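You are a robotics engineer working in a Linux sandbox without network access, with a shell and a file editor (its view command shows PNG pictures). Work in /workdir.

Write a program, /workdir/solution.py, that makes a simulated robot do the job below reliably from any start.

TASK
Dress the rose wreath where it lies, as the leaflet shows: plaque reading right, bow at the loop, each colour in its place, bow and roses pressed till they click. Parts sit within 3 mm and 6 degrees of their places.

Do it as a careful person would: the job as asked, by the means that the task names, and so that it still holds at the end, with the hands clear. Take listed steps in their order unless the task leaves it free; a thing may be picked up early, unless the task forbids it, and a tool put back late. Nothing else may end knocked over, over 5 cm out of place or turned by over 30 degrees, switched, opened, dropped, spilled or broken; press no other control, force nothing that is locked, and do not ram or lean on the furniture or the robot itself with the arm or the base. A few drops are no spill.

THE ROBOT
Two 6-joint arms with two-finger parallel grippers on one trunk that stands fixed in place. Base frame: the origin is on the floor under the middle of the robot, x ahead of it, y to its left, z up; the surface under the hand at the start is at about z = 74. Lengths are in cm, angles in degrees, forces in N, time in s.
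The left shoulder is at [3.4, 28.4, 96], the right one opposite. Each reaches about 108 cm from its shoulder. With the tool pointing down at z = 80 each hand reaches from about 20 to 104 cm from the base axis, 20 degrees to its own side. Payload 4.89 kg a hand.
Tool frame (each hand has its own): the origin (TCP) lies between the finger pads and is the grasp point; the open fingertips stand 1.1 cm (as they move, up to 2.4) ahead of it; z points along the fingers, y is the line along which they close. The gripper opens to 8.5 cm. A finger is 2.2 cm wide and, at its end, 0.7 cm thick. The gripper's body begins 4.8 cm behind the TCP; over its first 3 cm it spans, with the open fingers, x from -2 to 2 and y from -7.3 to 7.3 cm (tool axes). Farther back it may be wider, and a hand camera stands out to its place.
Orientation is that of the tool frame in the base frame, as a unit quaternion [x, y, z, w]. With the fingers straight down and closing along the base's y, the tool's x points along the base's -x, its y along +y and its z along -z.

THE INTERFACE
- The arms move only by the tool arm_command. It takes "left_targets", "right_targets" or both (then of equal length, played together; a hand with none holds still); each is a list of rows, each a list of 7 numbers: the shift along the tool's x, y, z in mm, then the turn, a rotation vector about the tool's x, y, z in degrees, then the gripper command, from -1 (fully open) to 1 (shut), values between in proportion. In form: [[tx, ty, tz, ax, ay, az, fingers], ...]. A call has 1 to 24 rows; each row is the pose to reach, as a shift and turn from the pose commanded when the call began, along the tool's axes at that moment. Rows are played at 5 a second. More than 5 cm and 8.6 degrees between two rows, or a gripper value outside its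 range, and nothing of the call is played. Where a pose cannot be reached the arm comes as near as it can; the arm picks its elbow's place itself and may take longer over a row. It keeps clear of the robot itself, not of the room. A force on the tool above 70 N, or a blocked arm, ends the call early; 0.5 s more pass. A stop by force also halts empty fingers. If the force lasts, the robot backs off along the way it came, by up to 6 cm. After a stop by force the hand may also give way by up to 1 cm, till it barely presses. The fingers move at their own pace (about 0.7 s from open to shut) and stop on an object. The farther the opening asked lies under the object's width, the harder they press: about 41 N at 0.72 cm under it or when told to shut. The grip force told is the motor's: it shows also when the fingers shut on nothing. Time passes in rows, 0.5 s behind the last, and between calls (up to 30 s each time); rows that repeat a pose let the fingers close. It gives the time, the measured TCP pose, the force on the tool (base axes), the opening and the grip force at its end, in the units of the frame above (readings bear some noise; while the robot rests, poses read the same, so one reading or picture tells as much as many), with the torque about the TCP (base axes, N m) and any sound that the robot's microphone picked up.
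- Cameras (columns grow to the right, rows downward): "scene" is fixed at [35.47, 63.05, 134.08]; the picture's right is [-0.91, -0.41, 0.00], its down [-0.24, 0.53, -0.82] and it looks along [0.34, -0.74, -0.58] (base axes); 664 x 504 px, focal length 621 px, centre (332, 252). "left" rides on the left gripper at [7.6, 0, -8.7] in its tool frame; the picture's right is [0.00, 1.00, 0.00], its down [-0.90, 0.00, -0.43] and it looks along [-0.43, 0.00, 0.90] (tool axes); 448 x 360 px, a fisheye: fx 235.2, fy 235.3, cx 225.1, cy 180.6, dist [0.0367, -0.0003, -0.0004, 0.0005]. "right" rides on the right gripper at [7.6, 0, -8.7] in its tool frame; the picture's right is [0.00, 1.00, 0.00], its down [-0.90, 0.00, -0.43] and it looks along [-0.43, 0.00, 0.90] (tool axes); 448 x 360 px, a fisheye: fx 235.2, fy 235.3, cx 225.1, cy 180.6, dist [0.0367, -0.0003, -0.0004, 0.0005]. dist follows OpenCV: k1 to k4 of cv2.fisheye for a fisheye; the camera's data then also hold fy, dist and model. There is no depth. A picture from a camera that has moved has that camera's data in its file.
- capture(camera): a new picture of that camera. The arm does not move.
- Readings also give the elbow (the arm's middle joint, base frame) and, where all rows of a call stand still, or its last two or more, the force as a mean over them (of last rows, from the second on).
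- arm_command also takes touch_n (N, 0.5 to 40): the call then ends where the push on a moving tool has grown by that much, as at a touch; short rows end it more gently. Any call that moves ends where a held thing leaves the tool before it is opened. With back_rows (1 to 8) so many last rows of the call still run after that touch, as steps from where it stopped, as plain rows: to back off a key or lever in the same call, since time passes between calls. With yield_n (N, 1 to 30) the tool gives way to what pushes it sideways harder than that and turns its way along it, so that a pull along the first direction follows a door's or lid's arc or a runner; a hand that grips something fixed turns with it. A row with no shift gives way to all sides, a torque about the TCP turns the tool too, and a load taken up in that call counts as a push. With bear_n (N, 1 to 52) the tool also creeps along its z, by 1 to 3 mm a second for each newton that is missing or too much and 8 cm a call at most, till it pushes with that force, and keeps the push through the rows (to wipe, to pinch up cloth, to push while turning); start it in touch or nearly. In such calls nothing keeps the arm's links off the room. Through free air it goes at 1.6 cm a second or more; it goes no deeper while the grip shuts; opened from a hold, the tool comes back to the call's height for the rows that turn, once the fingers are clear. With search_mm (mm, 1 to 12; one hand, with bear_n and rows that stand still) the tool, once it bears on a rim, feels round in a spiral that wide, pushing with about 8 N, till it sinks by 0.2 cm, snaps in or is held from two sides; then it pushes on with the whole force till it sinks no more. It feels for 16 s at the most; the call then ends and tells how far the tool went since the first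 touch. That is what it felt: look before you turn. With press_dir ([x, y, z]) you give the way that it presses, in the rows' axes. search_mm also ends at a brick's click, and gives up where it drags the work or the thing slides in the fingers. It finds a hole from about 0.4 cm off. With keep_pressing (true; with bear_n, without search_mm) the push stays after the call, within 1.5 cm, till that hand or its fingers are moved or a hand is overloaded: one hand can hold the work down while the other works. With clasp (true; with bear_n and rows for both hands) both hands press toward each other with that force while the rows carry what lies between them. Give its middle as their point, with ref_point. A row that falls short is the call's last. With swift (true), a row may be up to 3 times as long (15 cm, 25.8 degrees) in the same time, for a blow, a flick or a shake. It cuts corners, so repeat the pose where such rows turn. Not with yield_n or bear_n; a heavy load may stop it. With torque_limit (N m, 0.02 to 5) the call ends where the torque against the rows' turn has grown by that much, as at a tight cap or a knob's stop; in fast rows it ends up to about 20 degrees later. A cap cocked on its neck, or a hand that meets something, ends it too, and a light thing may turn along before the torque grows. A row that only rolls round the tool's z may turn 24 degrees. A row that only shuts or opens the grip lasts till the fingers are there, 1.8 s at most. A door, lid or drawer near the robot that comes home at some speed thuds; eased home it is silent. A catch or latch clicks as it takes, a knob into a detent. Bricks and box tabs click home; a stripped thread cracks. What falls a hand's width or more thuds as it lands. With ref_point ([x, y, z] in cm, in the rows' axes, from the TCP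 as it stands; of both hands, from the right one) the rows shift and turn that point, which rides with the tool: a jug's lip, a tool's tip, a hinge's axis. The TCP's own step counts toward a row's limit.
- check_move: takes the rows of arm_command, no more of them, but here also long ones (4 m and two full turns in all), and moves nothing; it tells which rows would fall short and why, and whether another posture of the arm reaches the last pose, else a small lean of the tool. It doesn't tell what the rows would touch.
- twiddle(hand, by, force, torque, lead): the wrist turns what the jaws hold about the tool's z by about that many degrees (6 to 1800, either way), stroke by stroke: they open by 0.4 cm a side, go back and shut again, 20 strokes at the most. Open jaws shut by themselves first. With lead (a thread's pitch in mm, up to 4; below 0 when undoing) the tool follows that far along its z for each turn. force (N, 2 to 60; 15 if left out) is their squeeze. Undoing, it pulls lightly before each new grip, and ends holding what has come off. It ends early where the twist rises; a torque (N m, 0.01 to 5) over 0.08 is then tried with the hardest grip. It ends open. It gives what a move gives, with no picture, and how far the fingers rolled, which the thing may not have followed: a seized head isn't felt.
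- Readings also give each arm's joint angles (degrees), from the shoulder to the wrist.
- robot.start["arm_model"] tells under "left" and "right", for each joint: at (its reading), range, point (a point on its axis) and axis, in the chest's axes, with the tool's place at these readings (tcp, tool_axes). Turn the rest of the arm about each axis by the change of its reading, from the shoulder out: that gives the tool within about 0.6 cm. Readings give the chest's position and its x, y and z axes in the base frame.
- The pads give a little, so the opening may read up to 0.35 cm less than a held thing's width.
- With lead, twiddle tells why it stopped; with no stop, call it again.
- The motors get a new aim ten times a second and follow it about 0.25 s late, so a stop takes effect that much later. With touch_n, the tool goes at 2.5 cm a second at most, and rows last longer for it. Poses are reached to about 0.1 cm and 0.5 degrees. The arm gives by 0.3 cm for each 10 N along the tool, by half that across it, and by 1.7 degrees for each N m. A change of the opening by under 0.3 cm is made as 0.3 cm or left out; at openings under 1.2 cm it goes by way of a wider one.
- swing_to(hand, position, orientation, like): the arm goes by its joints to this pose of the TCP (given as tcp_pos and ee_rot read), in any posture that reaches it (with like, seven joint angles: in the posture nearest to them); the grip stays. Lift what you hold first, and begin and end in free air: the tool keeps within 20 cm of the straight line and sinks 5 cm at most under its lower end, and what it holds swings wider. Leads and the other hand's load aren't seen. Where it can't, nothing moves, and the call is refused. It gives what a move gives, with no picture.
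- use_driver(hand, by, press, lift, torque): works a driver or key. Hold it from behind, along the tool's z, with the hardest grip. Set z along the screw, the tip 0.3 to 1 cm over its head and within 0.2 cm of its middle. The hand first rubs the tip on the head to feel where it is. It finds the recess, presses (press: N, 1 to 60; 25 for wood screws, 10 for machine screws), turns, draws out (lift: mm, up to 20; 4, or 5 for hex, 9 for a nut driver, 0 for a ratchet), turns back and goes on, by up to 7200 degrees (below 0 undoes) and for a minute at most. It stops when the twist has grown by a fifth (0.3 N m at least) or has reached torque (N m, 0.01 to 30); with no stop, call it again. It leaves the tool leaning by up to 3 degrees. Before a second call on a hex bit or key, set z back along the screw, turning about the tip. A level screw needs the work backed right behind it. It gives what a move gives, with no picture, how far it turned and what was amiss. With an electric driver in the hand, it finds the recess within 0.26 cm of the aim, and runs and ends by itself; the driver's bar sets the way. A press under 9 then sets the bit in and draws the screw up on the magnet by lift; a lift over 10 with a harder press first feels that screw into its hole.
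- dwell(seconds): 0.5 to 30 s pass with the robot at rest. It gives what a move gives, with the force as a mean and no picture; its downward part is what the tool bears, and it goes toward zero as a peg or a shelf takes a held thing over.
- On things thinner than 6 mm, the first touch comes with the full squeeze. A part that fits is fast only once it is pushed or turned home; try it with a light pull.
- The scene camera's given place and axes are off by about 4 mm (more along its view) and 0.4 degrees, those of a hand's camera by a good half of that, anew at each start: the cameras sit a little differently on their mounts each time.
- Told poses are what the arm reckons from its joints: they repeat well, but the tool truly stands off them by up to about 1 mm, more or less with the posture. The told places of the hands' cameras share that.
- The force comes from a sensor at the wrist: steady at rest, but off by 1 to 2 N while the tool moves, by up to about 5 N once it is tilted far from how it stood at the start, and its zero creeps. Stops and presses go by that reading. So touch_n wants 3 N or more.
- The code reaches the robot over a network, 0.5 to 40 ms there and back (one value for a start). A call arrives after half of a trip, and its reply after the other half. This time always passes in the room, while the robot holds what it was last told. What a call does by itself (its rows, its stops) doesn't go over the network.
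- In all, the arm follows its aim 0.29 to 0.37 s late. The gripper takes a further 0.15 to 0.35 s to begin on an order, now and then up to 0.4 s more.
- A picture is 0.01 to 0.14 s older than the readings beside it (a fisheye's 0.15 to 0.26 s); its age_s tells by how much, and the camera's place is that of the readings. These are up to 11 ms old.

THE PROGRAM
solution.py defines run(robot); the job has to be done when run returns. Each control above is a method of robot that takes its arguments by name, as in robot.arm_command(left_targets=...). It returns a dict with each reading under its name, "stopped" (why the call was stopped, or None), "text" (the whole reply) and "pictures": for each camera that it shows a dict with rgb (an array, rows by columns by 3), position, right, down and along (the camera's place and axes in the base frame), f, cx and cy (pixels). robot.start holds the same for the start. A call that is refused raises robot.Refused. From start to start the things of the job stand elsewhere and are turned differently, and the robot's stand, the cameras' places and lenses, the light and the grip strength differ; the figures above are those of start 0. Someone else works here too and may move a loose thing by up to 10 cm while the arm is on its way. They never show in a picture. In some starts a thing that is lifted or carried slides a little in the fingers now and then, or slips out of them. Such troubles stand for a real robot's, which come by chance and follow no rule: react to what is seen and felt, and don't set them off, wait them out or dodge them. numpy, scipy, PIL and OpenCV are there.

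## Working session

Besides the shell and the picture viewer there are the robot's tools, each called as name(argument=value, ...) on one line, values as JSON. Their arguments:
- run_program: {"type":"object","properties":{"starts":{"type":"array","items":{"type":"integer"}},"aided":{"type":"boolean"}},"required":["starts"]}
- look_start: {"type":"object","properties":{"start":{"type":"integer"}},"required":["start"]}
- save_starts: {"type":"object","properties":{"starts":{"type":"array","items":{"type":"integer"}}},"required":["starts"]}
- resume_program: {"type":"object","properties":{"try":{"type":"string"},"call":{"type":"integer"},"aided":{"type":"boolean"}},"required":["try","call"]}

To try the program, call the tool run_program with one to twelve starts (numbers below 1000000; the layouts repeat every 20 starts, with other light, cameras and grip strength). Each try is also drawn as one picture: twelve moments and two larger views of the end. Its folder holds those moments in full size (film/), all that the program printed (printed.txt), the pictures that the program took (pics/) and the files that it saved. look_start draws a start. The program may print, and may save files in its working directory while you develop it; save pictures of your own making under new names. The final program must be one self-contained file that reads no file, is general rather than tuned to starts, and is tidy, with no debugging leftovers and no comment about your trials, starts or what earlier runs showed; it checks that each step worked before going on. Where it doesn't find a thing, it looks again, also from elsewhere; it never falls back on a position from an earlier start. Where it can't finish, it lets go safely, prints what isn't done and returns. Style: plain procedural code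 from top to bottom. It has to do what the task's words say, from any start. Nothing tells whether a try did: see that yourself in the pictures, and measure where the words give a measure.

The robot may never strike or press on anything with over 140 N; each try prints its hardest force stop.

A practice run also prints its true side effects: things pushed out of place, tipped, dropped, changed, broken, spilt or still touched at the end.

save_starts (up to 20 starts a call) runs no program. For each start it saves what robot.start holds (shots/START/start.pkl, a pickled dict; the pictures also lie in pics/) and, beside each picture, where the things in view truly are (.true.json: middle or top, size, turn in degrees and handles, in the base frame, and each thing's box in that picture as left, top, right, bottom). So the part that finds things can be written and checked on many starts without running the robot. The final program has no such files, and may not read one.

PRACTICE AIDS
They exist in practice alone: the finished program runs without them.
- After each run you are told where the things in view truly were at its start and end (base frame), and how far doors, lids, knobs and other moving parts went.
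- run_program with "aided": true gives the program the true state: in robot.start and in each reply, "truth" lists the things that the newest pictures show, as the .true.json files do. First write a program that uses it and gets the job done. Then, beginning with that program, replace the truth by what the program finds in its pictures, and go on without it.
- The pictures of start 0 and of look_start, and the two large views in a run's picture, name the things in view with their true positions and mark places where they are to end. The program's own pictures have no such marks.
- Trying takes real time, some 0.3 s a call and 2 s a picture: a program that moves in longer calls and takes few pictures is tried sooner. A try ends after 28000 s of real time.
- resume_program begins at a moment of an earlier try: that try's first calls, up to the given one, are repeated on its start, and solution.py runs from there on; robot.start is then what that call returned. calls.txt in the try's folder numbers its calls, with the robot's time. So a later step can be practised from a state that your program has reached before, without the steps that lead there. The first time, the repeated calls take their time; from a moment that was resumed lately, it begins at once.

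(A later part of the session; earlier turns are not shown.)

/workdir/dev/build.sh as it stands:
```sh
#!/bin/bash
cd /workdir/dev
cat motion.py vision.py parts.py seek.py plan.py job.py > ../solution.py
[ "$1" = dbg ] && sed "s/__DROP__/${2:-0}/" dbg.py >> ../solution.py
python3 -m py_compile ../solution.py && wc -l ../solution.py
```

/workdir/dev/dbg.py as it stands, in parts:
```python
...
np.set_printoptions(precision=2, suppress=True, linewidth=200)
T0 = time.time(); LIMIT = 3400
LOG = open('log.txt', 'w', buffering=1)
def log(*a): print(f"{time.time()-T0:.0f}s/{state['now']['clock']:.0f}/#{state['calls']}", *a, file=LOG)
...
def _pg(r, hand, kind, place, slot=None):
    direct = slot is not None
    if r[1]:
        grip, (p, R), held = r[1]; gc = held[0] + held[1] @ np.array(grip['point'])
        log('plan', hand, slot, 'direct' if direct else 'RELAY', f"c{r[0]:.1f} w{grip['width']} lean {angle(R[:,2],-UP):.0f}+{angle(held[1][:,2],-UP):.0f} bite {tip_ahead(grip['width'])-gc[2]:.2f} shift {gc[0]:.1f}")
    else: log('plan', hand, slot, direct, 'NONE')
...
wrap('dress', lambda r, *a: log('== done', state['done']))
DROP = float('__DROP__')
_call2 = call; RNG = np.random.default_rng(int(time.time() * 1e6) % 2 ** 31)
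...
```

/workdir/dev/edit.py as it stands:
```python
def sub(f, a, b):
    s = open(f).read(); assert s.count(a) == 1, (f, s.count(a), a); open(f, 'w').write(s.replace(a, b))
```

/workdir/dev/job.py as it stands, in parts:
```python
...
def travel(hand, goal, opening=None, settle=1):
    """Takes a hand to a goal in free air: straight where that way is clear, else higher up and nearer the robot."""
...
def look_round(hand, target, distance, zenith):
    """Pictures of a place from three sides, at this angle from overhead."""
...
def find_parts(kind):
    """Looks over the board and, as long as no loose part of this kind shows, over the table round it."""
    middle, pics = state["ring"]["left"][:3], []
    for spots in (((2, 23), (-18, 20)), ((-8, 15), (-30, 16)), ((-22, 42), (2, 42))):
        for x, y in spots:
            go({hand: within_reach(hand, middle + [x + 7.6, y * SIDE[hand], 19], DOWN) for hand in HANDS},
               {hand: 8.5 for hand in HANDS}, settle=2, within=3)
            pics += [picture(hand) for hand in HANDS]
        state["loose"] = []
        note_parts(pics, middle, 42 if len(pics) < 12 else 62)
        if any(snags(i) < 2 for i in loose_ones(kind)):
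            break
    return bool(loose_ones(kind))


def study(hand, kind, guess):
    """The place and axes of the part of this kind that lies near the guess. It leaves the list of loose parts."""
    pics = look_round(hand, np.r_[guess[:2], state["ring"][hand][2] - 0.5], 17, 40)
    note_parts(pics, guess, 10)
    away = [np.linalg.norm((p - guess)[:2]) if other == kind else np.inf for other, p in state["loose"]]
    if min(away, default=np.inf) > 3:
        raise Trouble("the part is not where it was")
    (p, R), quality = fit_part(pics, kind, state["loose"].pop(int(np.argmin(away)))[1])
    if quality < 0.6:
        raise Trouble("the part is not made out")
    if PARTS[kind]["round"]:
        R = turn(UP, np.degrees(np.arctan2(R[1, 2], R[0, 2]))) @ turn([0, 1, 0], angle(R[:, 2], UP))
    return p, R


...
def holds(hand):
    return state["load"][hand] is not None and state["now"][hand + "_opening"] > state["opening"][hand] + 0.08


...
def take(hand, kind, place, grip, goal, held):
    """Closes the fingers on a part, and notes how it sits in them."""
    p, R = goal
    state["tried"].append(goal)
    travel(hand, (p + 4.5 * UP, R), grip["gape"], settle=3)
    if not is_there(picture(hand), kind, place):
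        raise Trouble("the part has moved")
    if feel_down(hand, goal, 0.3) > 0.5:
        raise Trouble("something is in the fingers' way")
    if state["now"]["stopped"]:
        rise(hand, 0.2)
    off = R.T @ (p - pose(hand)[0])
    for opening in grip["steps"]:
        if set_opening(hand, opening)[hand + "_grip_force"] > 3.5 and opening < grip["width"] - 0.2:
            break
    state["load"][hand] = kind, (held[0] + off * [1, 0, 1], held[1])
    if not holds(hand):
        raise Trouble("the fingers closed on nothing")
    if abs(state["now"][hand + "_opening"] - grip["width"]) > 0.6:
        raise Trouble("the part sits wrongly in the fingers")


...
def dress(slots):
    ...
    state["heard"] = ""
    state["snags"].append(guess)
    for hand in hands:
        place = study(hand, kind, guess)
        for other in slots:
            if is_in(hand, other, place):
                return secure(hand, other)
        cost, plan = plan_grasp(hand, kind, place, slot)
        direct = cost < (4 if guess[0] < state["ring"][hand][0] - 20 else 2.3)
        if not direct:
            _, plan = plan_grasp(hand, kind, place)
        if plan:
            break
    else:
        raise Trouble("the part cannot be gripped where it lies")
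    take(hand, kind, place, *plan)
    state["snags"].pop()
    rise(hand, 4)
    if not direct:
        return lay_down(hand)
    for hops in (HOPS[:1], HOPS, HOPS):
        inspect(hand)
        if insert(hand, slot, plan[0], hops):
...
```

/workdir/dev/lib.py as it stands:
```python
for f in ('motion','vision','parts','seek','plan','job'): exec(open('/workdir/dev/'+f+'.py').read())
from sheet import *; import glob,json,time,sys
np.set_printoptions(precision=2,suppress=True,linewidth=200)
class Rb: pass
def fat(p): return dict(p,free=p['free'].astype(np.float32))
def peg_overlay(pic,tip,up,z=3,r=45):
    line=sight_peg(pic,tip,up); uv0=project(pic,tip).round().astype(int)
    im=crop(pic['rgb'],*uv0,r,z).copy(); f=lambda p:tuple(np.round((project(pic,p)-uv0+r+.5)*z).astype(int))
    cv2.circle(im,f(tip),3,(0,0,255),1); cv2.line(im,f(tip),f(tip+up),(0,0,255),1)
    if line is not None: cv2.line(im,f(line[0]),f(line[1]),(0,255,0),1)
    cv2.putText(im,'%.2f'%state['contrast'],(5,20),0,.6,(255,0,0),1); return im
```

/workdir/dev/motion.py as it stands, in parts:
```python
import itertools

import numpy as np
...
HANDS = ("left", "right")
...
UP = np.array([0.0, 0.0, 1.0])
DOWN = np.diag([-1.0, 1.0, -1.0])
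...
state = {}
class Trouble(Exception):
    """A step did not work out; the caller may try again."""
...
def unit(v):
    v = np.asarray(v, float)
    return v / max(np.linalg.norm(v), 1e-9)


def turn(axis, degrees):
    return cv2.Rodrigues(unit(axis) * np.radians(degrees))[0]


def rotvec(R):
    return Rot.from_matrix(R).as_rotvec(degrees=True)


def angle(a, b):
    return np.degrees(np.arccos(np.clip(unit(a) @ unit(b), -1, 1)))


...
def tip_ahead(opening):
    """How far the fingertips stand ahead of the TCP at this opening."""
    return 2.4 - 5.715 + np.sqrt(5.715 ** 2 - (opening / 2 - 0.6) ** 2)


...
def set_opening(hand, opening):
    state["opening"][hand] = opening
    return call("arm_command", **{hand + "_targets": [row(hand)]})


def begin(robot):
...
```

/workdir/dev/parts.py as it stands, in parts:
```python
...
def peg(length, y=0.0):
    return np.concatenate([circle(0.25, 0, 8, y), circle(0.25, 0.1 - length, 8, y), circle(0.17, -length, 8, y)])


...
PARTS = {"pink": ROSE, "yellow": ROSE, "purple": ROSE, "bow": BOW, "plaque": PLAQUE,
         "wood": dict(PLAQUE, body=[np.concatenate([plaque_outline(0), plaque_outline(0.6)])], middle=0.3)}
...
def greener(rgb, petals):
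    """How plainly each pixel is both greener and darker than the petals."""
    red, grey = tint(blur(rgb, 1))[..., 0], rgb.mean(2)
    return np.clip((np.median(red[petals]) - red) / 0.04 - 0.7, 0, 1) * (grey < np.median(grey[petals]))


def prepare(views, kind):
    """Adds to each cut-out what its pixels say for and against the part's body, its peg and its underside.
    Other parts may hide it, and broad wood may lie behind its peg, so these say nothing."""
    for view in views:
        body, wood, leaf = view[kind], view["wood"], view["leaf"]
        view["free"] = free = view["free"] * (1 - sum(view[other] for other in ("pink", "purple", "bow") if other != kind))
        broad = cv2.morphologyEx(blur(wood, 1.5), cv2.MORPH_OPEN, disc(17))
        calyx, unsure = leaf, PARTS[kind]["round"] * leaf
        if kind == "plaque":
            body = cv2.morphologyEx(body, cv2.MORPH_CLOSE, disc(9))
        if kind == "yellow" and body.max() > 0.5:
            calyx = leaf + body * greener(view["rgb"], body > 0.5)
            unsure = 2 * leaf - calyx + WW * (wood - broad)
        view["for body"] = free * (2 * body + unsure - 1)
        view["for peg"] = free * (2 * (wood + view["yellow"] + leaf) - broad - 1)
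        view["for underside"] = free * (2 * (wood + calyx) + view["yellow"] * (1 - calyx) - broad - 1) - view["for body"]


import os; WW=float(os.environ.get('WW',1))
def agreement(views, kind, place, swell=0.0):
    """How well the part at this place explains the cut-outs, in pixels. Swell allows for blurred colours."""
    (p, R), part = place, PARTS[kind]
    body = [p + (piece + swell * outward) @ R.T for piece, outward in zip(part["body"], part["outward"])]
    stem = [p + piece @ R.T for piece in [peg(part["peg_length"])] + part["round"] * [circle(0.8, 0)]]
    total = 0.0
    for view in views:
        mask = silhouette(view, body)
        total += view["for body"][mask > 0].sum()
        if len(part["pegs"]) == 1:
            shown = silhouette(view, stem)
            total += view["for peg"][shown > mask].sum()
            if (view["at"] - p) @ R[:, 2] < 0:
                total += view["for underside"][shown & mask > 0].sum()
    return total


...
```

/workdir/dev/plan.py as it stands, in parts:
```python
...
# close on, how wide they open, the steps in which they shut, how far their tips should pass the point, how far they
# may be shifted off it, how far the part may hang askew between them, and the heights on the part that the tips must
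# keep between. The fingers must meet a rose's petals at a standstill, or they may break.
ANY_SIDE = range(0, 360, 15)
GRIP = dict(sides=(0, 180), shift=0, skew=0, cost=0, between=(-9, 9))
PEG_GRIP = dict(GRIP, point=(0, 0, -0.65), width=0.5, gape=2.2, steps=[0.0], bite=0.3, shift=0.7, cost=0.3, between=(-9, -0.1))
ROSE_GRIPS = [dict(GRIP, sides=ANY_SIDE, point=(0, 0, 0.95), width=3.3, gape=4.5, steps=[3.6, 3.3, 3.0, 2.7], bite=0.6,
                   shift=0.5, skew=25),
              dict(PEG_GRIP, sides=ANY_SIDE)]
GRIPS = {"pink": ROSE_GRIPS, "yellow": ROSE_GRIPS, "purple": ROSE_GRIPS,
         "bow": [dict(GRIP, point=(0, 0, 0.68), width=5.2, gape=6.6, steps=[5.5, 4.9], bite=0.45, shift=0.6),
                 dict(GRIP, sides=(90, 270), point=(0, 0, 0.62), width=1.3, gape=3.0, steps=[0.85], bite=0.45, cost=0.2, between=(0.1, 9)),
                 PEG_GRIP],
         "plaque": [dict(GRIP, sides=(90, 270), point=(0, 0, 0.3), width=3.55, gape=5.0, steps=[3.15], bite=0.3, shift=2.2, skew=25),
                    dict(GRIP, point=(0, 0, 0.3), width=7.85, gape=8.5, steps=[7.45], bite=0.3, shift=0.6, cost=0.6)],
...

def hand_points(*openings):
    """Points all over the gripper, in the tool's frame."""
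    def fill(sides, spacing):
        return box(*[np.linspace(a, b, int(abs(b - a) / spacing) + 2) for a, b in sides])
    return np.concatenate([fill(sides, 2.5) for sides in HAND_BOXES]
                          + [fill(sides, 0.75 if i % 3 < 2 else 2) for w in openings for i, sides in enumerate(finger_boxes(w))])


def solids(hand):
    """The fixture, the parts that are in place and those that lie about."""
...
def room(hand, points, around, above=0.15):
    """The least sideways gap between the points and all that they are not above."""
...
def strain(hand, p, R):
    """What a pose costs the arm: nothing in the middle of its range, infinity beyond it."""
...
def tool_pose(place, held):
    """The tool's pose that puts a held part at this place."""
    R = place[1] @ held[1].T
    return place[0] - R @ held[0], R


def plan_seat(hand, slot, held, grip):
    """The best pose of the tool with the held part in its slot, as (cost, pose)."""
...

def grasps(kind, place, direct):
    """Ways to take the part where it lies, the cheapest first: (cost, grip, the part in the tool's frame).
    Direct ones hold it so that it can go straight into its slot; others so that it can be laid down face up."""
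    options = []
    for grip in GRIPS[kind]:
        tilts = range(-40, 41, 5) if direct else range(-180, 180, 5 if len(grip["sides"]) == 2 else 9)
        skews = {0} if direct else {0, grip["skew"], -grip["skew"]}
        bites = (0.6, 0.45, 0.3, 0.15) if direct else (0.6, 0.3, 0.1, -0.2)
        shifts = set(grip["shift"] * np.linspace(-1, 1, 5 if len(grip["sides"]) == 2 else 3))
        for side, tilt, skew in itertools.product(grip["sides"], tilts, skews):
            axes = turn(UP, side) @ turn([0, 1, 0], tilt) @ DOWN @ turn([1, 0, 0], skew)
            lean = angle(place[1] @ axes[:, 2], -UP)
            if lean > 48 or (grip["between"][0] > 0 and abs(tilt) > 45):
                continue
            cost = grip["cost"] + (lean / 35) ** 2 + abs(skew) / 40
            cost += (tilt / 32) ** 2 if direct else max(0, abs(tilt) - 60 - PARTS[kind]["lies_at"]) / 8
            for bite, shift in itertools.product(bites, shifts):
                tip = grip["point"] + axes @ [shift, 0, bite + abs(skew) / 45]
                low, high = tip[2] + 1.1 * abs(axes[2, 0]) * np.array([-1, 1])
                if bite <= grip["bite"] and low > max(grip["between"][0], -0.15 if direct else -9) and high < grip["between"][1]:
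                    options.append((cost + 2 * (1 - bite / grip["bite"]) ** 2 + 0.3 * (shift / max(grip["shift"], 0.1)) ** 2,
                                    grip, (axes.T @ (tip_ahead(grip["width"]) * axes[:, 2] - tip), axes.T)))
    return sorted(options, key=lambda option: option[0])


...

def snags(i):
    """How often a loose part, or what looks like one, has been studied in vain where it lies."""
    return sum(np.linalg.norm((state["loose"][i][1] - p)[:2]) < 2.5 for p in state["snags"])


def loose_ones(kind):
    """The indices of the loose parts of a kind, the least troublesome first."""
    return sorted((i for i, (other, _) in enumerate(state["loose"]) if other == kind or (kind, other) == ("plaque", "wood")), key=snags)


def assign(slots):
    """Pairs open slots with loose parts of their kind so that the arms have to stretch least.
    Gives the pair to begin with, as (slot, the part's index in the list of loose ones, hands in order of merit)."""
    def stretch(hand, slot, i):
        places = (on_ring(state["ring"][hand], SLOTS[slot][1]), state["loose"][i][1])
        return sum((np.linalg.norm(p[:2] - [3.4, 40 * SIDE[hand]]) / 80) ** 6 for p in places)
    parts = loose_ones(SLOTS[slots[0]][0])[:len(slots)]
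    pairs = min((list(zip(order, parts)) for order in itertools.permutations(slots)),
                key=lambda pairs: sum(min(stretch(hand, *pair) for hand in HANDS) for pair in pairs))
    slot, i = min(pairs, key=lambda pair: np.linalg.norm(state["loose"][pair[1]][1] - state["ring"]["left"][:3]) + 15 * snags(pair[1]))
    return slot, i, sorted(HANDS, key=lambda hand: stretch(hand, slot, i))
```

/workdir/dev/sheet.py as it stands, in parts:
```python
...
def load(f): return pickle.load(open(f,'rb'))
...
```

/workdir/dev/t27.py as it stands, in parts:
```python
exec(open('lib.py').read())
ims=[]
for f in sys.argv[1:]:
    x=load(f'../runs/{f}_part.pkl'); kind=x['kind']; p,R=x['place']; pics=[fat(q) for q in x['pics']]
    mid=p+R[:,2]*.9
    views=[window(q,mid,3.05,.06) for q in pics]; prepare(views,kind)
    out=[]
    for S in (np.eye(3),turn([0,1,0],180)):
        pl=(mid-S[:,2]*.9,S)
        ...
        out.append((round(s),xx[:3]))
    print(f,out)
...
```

```bash
cd /workdir/dev; cat > /tmp/e.py <<'E'
from edit import sub
sub('parts.py','''        calyx, unsure = leaf, PARTS[kind]["round"] * leaf
''','''        calyx, unsure = leaf, 0
''')
sub('parts.py','''            calyx = leaf + body * greener(view["rgb"], body > 0.5)
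            unsure = 2 * leaf - calyx + WW * (wood - broad)
        view["for body"] = free * (2 * body + unsure - 1)
''','''            calyx = leaf + body * greener(view["rgb"], body > 0.5)
            body, unsure = body + leaf - calyx, wood - broad
        view["for face"] = free * (2 * body + unsure - 1)
        view["for body"] = view["for face"] + free * PARTS[kind]["round"] * 1.5 * calyx
''')
sub('parts.py','''import os; WW=float(os.environ.get('WW',1))
''','')
sub('parts.py','''        total += view["for body"][mask > 0].sum()
''','''        facing = unit(view["at"] - p) @ R[:, 2]
        total += view["for face" if facing > 0.5 else "for body"][mask > 0].sum()
''')
sub('parts.py','''            if (view["at"] - p) @ R[:, 2] < 0:
                total += view["for underside"]''','''            if facing < 0:
                total += view["for underside"]''')
E
PYTHONPATH=. python3 /tmp/e.py; python3 t28.py;  python3 t27.py 016_start6/0383 016_start6/0413 016_start4/0482 016_start4/0543 016_start6/0288 016_start6/0316 016_start6/1013
```

```text
upright pink 19 rms [0.05 0.06 0.12] tilt rms 0.0 qmin 0.98
upright yellow 16 rms [0.07 0.08 0.17] tilt rms 0.0 qmin 0.90
upright purple 9 rms [0.05 0.08 0.07] tilt rms 0.0 qmin 0.93
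tilted pink 26 rms [0.11 0.08 0.09] tilt rms 2.7 qmin 0.90
tilted yellow 25 rms [0.07 0.08 0.12] tilt rms 3.7 qmin 0.81
tilted purple 22 rms [0.06 0.07 0.05] tilt rms 3.6 qmin 0.73
upside pink 3 rms [0.1  0.09 0.11] tilt rms 0.0 qmin 0.97
upside yellow 12 rms [0.11 0.05 0.35] tilt rms 0.0 qmin 0.95
upside purple 6 rms [0.07 0.04 0.09] tilt rms 0.0 qmin 0.85
016_start4/0512_part.pkl yellow [ 0.05 -0.05 -1.17] 180/180 q0.98
016_start6/0383 [(3004, array([-0.02, -0.03, -0.13])), (5021, array([-0.01,  0.04,  0.24]))]
016_start6/0413 [(2744, array([ 0.01,  0.01, -0.08])), (4994, array([-0.  , -0.02,  0.19]))]
016_start4/0482 [(3631, array([-0.02, -0.01,  0.02])), (5109, array([-0.02, -0.  ,  0.26]))]
016_start4/0543 [(3118, array([-0.03, -0.02, -0.01])), (5022, array([-0.02, -0.  ,  0.23]))]
016_start6/0288 [(4817, array([ 0.01, -0.  ,  0.  ])), (3789, array([0.01, 0.02, 0.16]))]
016_start6/0316 [(4953, array([-0.03, -0.01,  0.02])), (3828, array([ 0.01, -0.02,  0.19]))]
016_start6/1013 [(646, array([ 0.05, -0.02, -0.28])), (3258, array([ 0.03, -0.  ,  0.02]))]
```

```bash
cd /workdir/dev; cat > /tmp/e.py <<'E'
from edit import sub
sub('parts.py','''view["free"] = free = view["free"] * (1''','''free = view["free"] * (1''')
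sub('motion.py','import itertools\n','import functools\nimport itertools\n')
sub('plan.py','''# may be shifted off it, how far the part may hang askew between them, and the heights on the part that the tips must
# keep between. The fingers must meet a rose's petals at a standstill, or they may break.''','''# may be shifted off it, and the heights on the part that the tips must keep between.
# The fingers must meet a rose's petals at a standstill, or they may break.''')
sub('plan.py','GRIP = dict(sides=(0, 180), shift=0, skew=0, cost=0','GRIP = dict(sides=(0, 180), shift=0, cost=0')
sub('plan.py','''steps=[3.6, 3.3, 3.0, 2.7], bite=0.6,
                   shift=0.5, skew=25),''','''steps=[3.6, 3.3, 3.0, 2.7], bite=0.6, shift=0.5),''')
sub('plan.py','shift=2.2, skew=25),','shift=2.2),')
sub('plan.py','''def hand_points(*openings):''','''@functools.lru_cache(maxsize=None)
def hand_points(*openings):''')
s=open('plan.py').read()
a=s.index("def grasps("); b=s.index("def snags(")
s=s[:a]+'''def overturned(kind, tilt):
    """What it costs to hold a part at this angle to the fingers, if it cannot be laid down face up from there."""
    return max(0, abs(tilt) - 60 - PARTS[kind]["lies_at"]) / 8


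def grasps(kind, place, direct):
    """Ways to take the part where it lies: (cost, grip, the part in the tool's frame).
    Direct ones hold it so that it can go straight into its slot; others so that it can be laid down face up."""
    options = []
    for grip in GRIPS[kind]:
        tilts = range(-40, 41, 5) if direct else range(-180, 180, 5 if len(grip["sides"]) == 2 else 9)
        shifts = set(grip["shift"] * np.linspace(-1, 1, 5 if len(grip["sides"]) == 2 else 3))
        for side, tilt in itertools.product(grip["sides"], tilts):
            axes = turn(UP, side) @ turn([0, 1, 0], tilt) @ DOWN
            lean = angle(place[1] @ axes[:, 2], -UP)
            if lean > 48 or (grip["between"][0] > 0 and abs(tilt) > 45):
                continue
            cost = grip["cost"] + (lean / 35) ** 2 + ((tilt / 32) ** 2 if direct else overturned(kind, tilt))
            for bite, shift in itertools.product((0.6, 0.45, 0.3, 0.15), shifts):
                tip = grip["point"] + axes @ [shift, 0, bite]
                low, high = tip[2] + 1.1 * abs(axes[2, 0]) * np.array([-1, 1])
                if bite <= grip["bite"] and low > max(grip["between"][0], -0.15 if direct else -9) and high < grip["between"][1]:
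                    options.append((cost + 2 * (1 - bite / grip["bite"]) ** 2 + 0.3 * (shift / max(grip["shift"], 0.1)) ** 2,
                                    grip, (axes.T @ (tip_ahead(grip["width"]) * axes[:, 2] - tip), axes.T)))
    return options


def filled(kind):
    """Points all through a part."""
    part = PARTS[kind]
    pieces = part["body"] + [peg(part["peg_length"], y) for y in part["pegs"]]
    points = np.concatenate([(t * piece[:, None] + (1 - t) * piece).reshape(-1, 3) for t in np.arange(4) / 6 for piece in pieces])
    return points[np.unique(np.round(points / 0.25).astype(int), axis=0, return_index=True)[1]]


def pinches(kind, place):
    """Ways to take the part that go by its outline alone, for where it lies too awkwardly for a proper grip.
    Good ones meet it at opposite points, well inside the pads."""
    options, points = [], filled(kind)
    for side, lean in itertools.product(ANY_SIDE, (0, -20, 20, -40, 40)):
        axes = (turn(UP, side) @ turn([0, 1, 0], lean) @ DOWN).T @ place[1]
        local = points @ axes.T
        x, y, z = local.T
        cost = 2.5 + (lean / 35) ** 2 + overturned(kind, angle(axes[:, 2], -UP))
        for shift, depth in itertools.product(np.arange(x.min() + 0.5, x.max() - 0.4, 0.45), np.arange(z.min() + 0.5, z.max(), 0.25)[:11]):
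            inset = np.minimum(1.1 - abs(x - shift), depth - z)
            width, inner, core = [np.ptp(y[inset > margin]) if inset.max() > margin else 0 for margin in (0, 0.3, 0.6)]
            if 0.6 < width < 7 and width - inner < 0.6:
                between = local[inset > 0]
                low, high = between[:, 1].min(), between[:, 1].max()
                askew = between[between[:, 1] < low + 0.15].mean(0) - between[between[:, 1] > high - 0.15].mean(0)
                top = int(width / 0.3)
                grip = dict(width=0.3 * top, gape=0.3 * (top + 4), steps=[0.3 * n for n in range(top + 2, 3, -1)] + [0.0], pinch=True)
                options.append((cost + 4 * (width - inner) + min(width - core, 1) + 1.5 * np.hypot(askew[0], askew[2]) / width
                                + 0.3 * abs(shift - x.mean()), grip, (tip_ahead(width) * UP - [shift, (low + high) / 2, depth], axes)))
    return options


def plan_grasp(hand, kind, place, slot=None):
    """The best grasp within the arm's reach, for this slot or else for laying the part down: (cost, (grip, pose, held)).
    Grasps that have been tried in vain count as worse."""
    around, best, weighed = solids(hand), (np.inf, None), 0
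    options = grasps(kind, place, slot is not None) + (pinches(kind, place) if slot is None else [])
    for cost, grip, held in sorted(options, key=lambda option: option[0]):
        if cost > best[0] - 0.05 or weighed > 150:
            break
        p, R = tool_pose(place, held)
        gap = room(hand, p + hand_points(grip["width"], grip["gape"]) @ R.T, around)
        cost += 2 * max(0, 0.7 - gap) if gap > 0.1 else np.inf
        cost += 0.5 * sum(np.linalg.norm(p - q) < 1.5 and np.linalg.norm(rotvec(R.T @ S)) < 25 for q, S in state["tried"])
        if cost < best[0] - 0.05:
            cost += strain(hand, p, R)
            weighed += 1
        if cost < best[0] - 0.05:
            cost += 0 if slot is None else plan_seat(hand, slot, held, grip)[0]
            best = min(best, (cost, (grip, (p, R), held)), key=lambda option: option[0])
    return best


'''+s[b:]
open('plan.py','w').write(s)
E
PYTHONPATH=. python3 /tmp/e.py
cat > t25.py <<'E'
# plans for awkward places
exec(open('lib.py').read())
rb=Rb(); rb.start=load('../shots/13/start.pkl'); begin(rb); C=np.array([70.9,8.5,76.2])
state.update(ring={h:np.r_[C,0] for h in HANDS},done=[0,1,2,3,4,5,6])
def show(name,kind,place):
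    o=[]
    for slot in (7 if PARTS[kind]['round'] else 1 if kind=='bow' else 0,None):
        t=time.time(); c,g=plan_grasp('left',kind,place,slot)
        if g: grip,(p,R),held=g; o.append(f"c{c:.1f} {'PINCH' if 'pinch' in grip else ''} w{grip['width']:.1f} l{angle(R[:,2],-UP):.0f}+{angle(held[1][:,2],-UP):.0f} close {R[:,1]} tip {p+R[:,2]*tip_ahead(grip['width'])-C} ({time.time()-t:.0f}s)")
        else: o.append(f'NONE ({time.time()-t:.0f}s)')
    print(name,o,flush=True)
for x in (-3.5,3.5):
  for az in (0,45,90,180):
    R=turn(UP,az)@turn([0,1,0],51); show(f'opening {x} az{az}','yellow',(C+[x,0,-.05]-.95*R[:,2],R))
  R=turn([0,1,0],180); show(f'opening {x} upside','yellow',(C+[x,0,.4],R))
show('table upside','yellow',(C+[-22,0,-.4],turn([0,1,0],180)))
show('wood','wood',(C+[-22,0,-1.6],turn([0,1,0],180)))
x=load('../runs/016_start6/1062_part.pkl'); p,R=x['place']; show('purple','purple',(p-[60.91,-1.55,76.16]+C,R))
state['done']=[0,2,3,4,5,6,7,8,9]
x=load('../runs/016_start8/1480_part.pkl'); p,R=x['place']; show('bow','bow',(p-[65.9,3.5,76.2]+C,R))
E
python3 t25.py; grep " ring \[" ../runs/016_start8/log.txt | cut -c1-100
```

```text
opening -3.5 az0 ['c2.7  w3.3 l26+25 close [0. 1. 0.] tip [-3.63  0.   -0.32] (0s)', 'c2.3  w3.3 l24+27 close [0. 1. 0.] tip [-4.08  0.   -0.12] (1s)']
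opening -3.5 az45 ['NONE (1s)', 'c5.0 PINCH w2.7 l0+51 close [-0. -1. -0.] tip [-3.09  0.01 -0.65] (3s)']
opening -3.5 az90 ['NONE (1s)', 'c4.5 PINCH w2.1 l0+51 close [0. 1. 0.] tip [-3.18 -0.1  -0.4 ] (3s)']
opening -3.5 az180 ['c3.6  w3.3 l26+25 close [0. 1. 0.] tip [-2.98  0.    0.03] (1s)', 'c2.4  w3.3 l30+81 close [0. 1. 0.] tip [-3.65  0.   -0.31] (2s)']
opening -3.5 upside ['NONE (0s)', 'c5.3  w0.5 l45+135 close [0. 1. 0.] tip [-4.21  0.    1.33] (1s)']
opening 3.5 az0 ['NONE (1s)', 'c2.4  w3.3 l30+81 close [0. 1. 0.] tip [ 3.65  0.   -0.31] (1s)']
opening 3.5 az45 ['NONE (1s)', 'c5.0 PINCH w2.7 l0+51 close [-0. -1. -0.] tip [ 3.01  0.01 -0.65] (3s)']
opening 3.5 az90 ['NONE (1s)', 'c5.3 PINCH w1.8 l0+51 close [0. 1. 0.] tip [ 3.37 -0.32  0.36] (3s)']
opening 3.5 az180 ['c2.9  w3.3 l31+20 close [0. 1. 0.] tip [ 3.65  0.   -0.31] (1s)', 'c4.3 PINCH w2.7 l20+31 close [-0.  1.  0.] tip [3.53 0.   0.08] (2s)']
opening 3.5 upside ['NONE (0s)', 'c5.3  w0.5 l45+135 close [0. 1. 0.] tip [4.21 0.   1.33] (1s)']
table upside ['NONE (0s)', 'c5.3  w0.5 l45+135 close [0. 1. 0.] tip [-22.71   0.     0.53] (1s)']
wood ['NONE (0s)', 'c8.3  w0.5 l45+135 close [0. 1. 0.] tip [-22.71   2.4   -0.67] (1s)']
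purple ['NONE (1s)', 'c3.6 PINCH w2.7 l0+45 close [ 0.26 -0.97  0.  ] tip [-10.15  -5.92  -1.11] (2s)']
bow ['NONE (0s)', 'c4.6 PINCH w4.5 l0+46 close [-0.97  0.26  0.  ] tip [ 4.   -0.32  1.18] (1s)']
49s/45/#24 ring [65.93  3.5  76.19 -0.09] [65.89  3.57 76.2   0.14] [-0.29 -0.2  -0.08  0.02 -0.09 -
```

```bash
cd /workdir/dev; cat > /tmp/e.py <<'E'
from edit import sub
sub('plan.py',', pinch=True)',')')
sub('job.py','''    for opening in grip["steps"]:
        if set_opening(hand, opening)[hand + "_grip_force"] > 3.5 and opening < grip["width"] - 0.2:
            break
    state["load"][hand] = kind, (held[0] + off * [1, 0, 1], held[1])
''','''    state["load"][hand] = kind, (held[0] + off * [1, 0, 1], held[1])
    for opening in grip["steps"]:
        if set_opening(hand, opening)[hand + "_grip_force"] > (3.5 if opening < grip["width"] - 0.2 else 6) and holds(hand):
            break
''')
sub('job.py','''    pics = look_round(hand, np.r_[guess[:2], state["ring"][hand][2] - 0.5], 17, 40)
''','''    pics = look_round(hand, np.r_[guess[:2], state["ring"][hand][2] - 0.5], 17, (40, 40, 30, 47)[snags(guess) % 4])
''')
sub('job.py','''        if any(snags(i) < 2 for i in loose_ones(kind)):''','''        if any(snags(state["loose"][i][1]) < 2 for i in loose_ones(kind)):''')
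sub('plan.py','''def snags(i):
    """How often a loose part, or what looks like one, has been studied in vain where it lies."""
    return sum(np.linalg.norm((state["loose"][i][1] - p)[:2]) < 2.5 for p in state["snags"])
''','''def snags(place):
    """How often a part, or what looks like one, has been studied in vain at this place."""
    return sum(np.linalg.norm((place - p)[:2]) < 2.5 for p in state["snags"])
''')
sub('plan.py','''    return sorted((i for i, (other, _) in enumerate(state["loose"]) if other == kind or (kind, other) == ("plaque", "wood")), key=snags)
''','''    found = [i for i, (other, _) in enumerate(state["loose"]) if other == kind or (kind, other) == ("plaque", "wood")]
    return sorted(found, key=lambda i: snags(state["loose"][i][1]))
''')
sub('plan.py','''    slot, i = min(pairs, key=lambda pair: np.linalg.norm(state["loose"][pair[1]][1] - state["ring"]["left"][:3]) + 15 * snags(pair[1]))
''','''    places = [state["loose"][i][1] for _, i in pairs]
    slot, i = pairs[np.argmin([np.linalg.norm(p - state["ring"]["left"][:3]) + 15 * snags(p) for p in places])]
''')
sub('job.py','''        direct = cost < (4 if guess[0] < state["ring"][hand][0] - 20 else 2.3)
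        if not direct:
            _, plan = plan_grasp(hand, kind, place)
        if plan:
''','''        direct = cost < (4 if guess[0] < state["ring"][hand][0] - 20 else 2.3)
        if not direct:
            other_cost, other = plan_grasp(hand, kind, place)
            direct = cost < min(other_cost, 4)
            plan = plan if direct else other
        if plan:
''')
s=open('dbg.py').read()
s=s[:s.index("DROP = float")]
s=s.replace('LIMIT = 3400','LIMIT = 4300')
s=s.replace("grip, (p, R), held = r[1]; gc = held[0] + held[1] @ np.array(grip['point'])","grip, (p, R), held = r[1]; gc = held[0] + held[1] @ np.array(grip.get('point', (0, 0, .7)))")
s=s.replace("'direct' if direct else 'RELAY', f\"c{r[0]:.1f} w{grip['width']}","'direct' if direct else 'RELAY' if 'bite' in grip else 'PINCH', f\"c{r[0]:.1f} w{grip['width']:.1f}")
s+='''DROP = float('__DROP__'); RNG = np.random.default_rng(int(time.time() * 1e6) % 2 ** 31)
def fake(hand):
    kind, held = state['load'][hand]; n = state.setdefault('drops', {}); key = len(state['done'])
    if RNG.random() > DROP * (1 if PARTS[kind]['round'] else 1.3) or sum(n.values()) >= 15 or n.get(key, 0) >= (2 if key > 1 else 3) or not holds(hand): return
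    C = state['ring'][hand][:3]
    for _ in range(20):
        a = RNG.uniform(0, 2 * np.pi); spot = C + np.r_[RNG.uniform(1, 12) * np.array([np.cos(a), np.sin(a)]), RNG.uniform(4, 7)]
        R = turn([*RNG.normal(size=2), 0], RNG.uniform(0, 30)) @ turn(UP, RNG.uniform(-100, 100)) @ DOWN; p = spot - R @ held[0]
        if strain(hand, p, R) < 1 and room(hand, p + hand_points(8.5) @ R.T, solids(hand), 1) > 1: break
    else: return
    n[key] = n.get(key, 0) + 1
    travel(hand, (p, R)); set_opening(hand, min(8.5, state['opening'][hand] + 2)); state['load'][hand] = None
    log('FAKE DROP', kind, (spot - C).round(1)); raise Trouble('fake drop')
_insp, _lay = inspect, lay_down
def inspect(hand):
    fake(hand); _insp(hand)
'''
open('dbg.py','w').write(s)
E
PYTHONPATH=. python3 /tmp/e.py; ./build.sh dbg 0.55; python3 t12.py 2>&1 | tail -5
```

```text
1467 ../solution.py
15 2s pll t0 w7.85 l0+0 b0.30 s0.0 c0.8 | bol t58 w5.2 l18+40 b0.30 s0.3 c2.1
16 3s plr t0 w7.85 l0+0 b0.30 s-0.3 c0.9 | yel t63 w3.3 l33+30 b0.60 s-0.0 c1.8
17 3s 
18 3s 
19 2s plr t27 w7.85 l17+10 b0.30 s0.6 c2.1 | bol t30 w1.3 l30+0 b0.30 s0.0 c1.3
```

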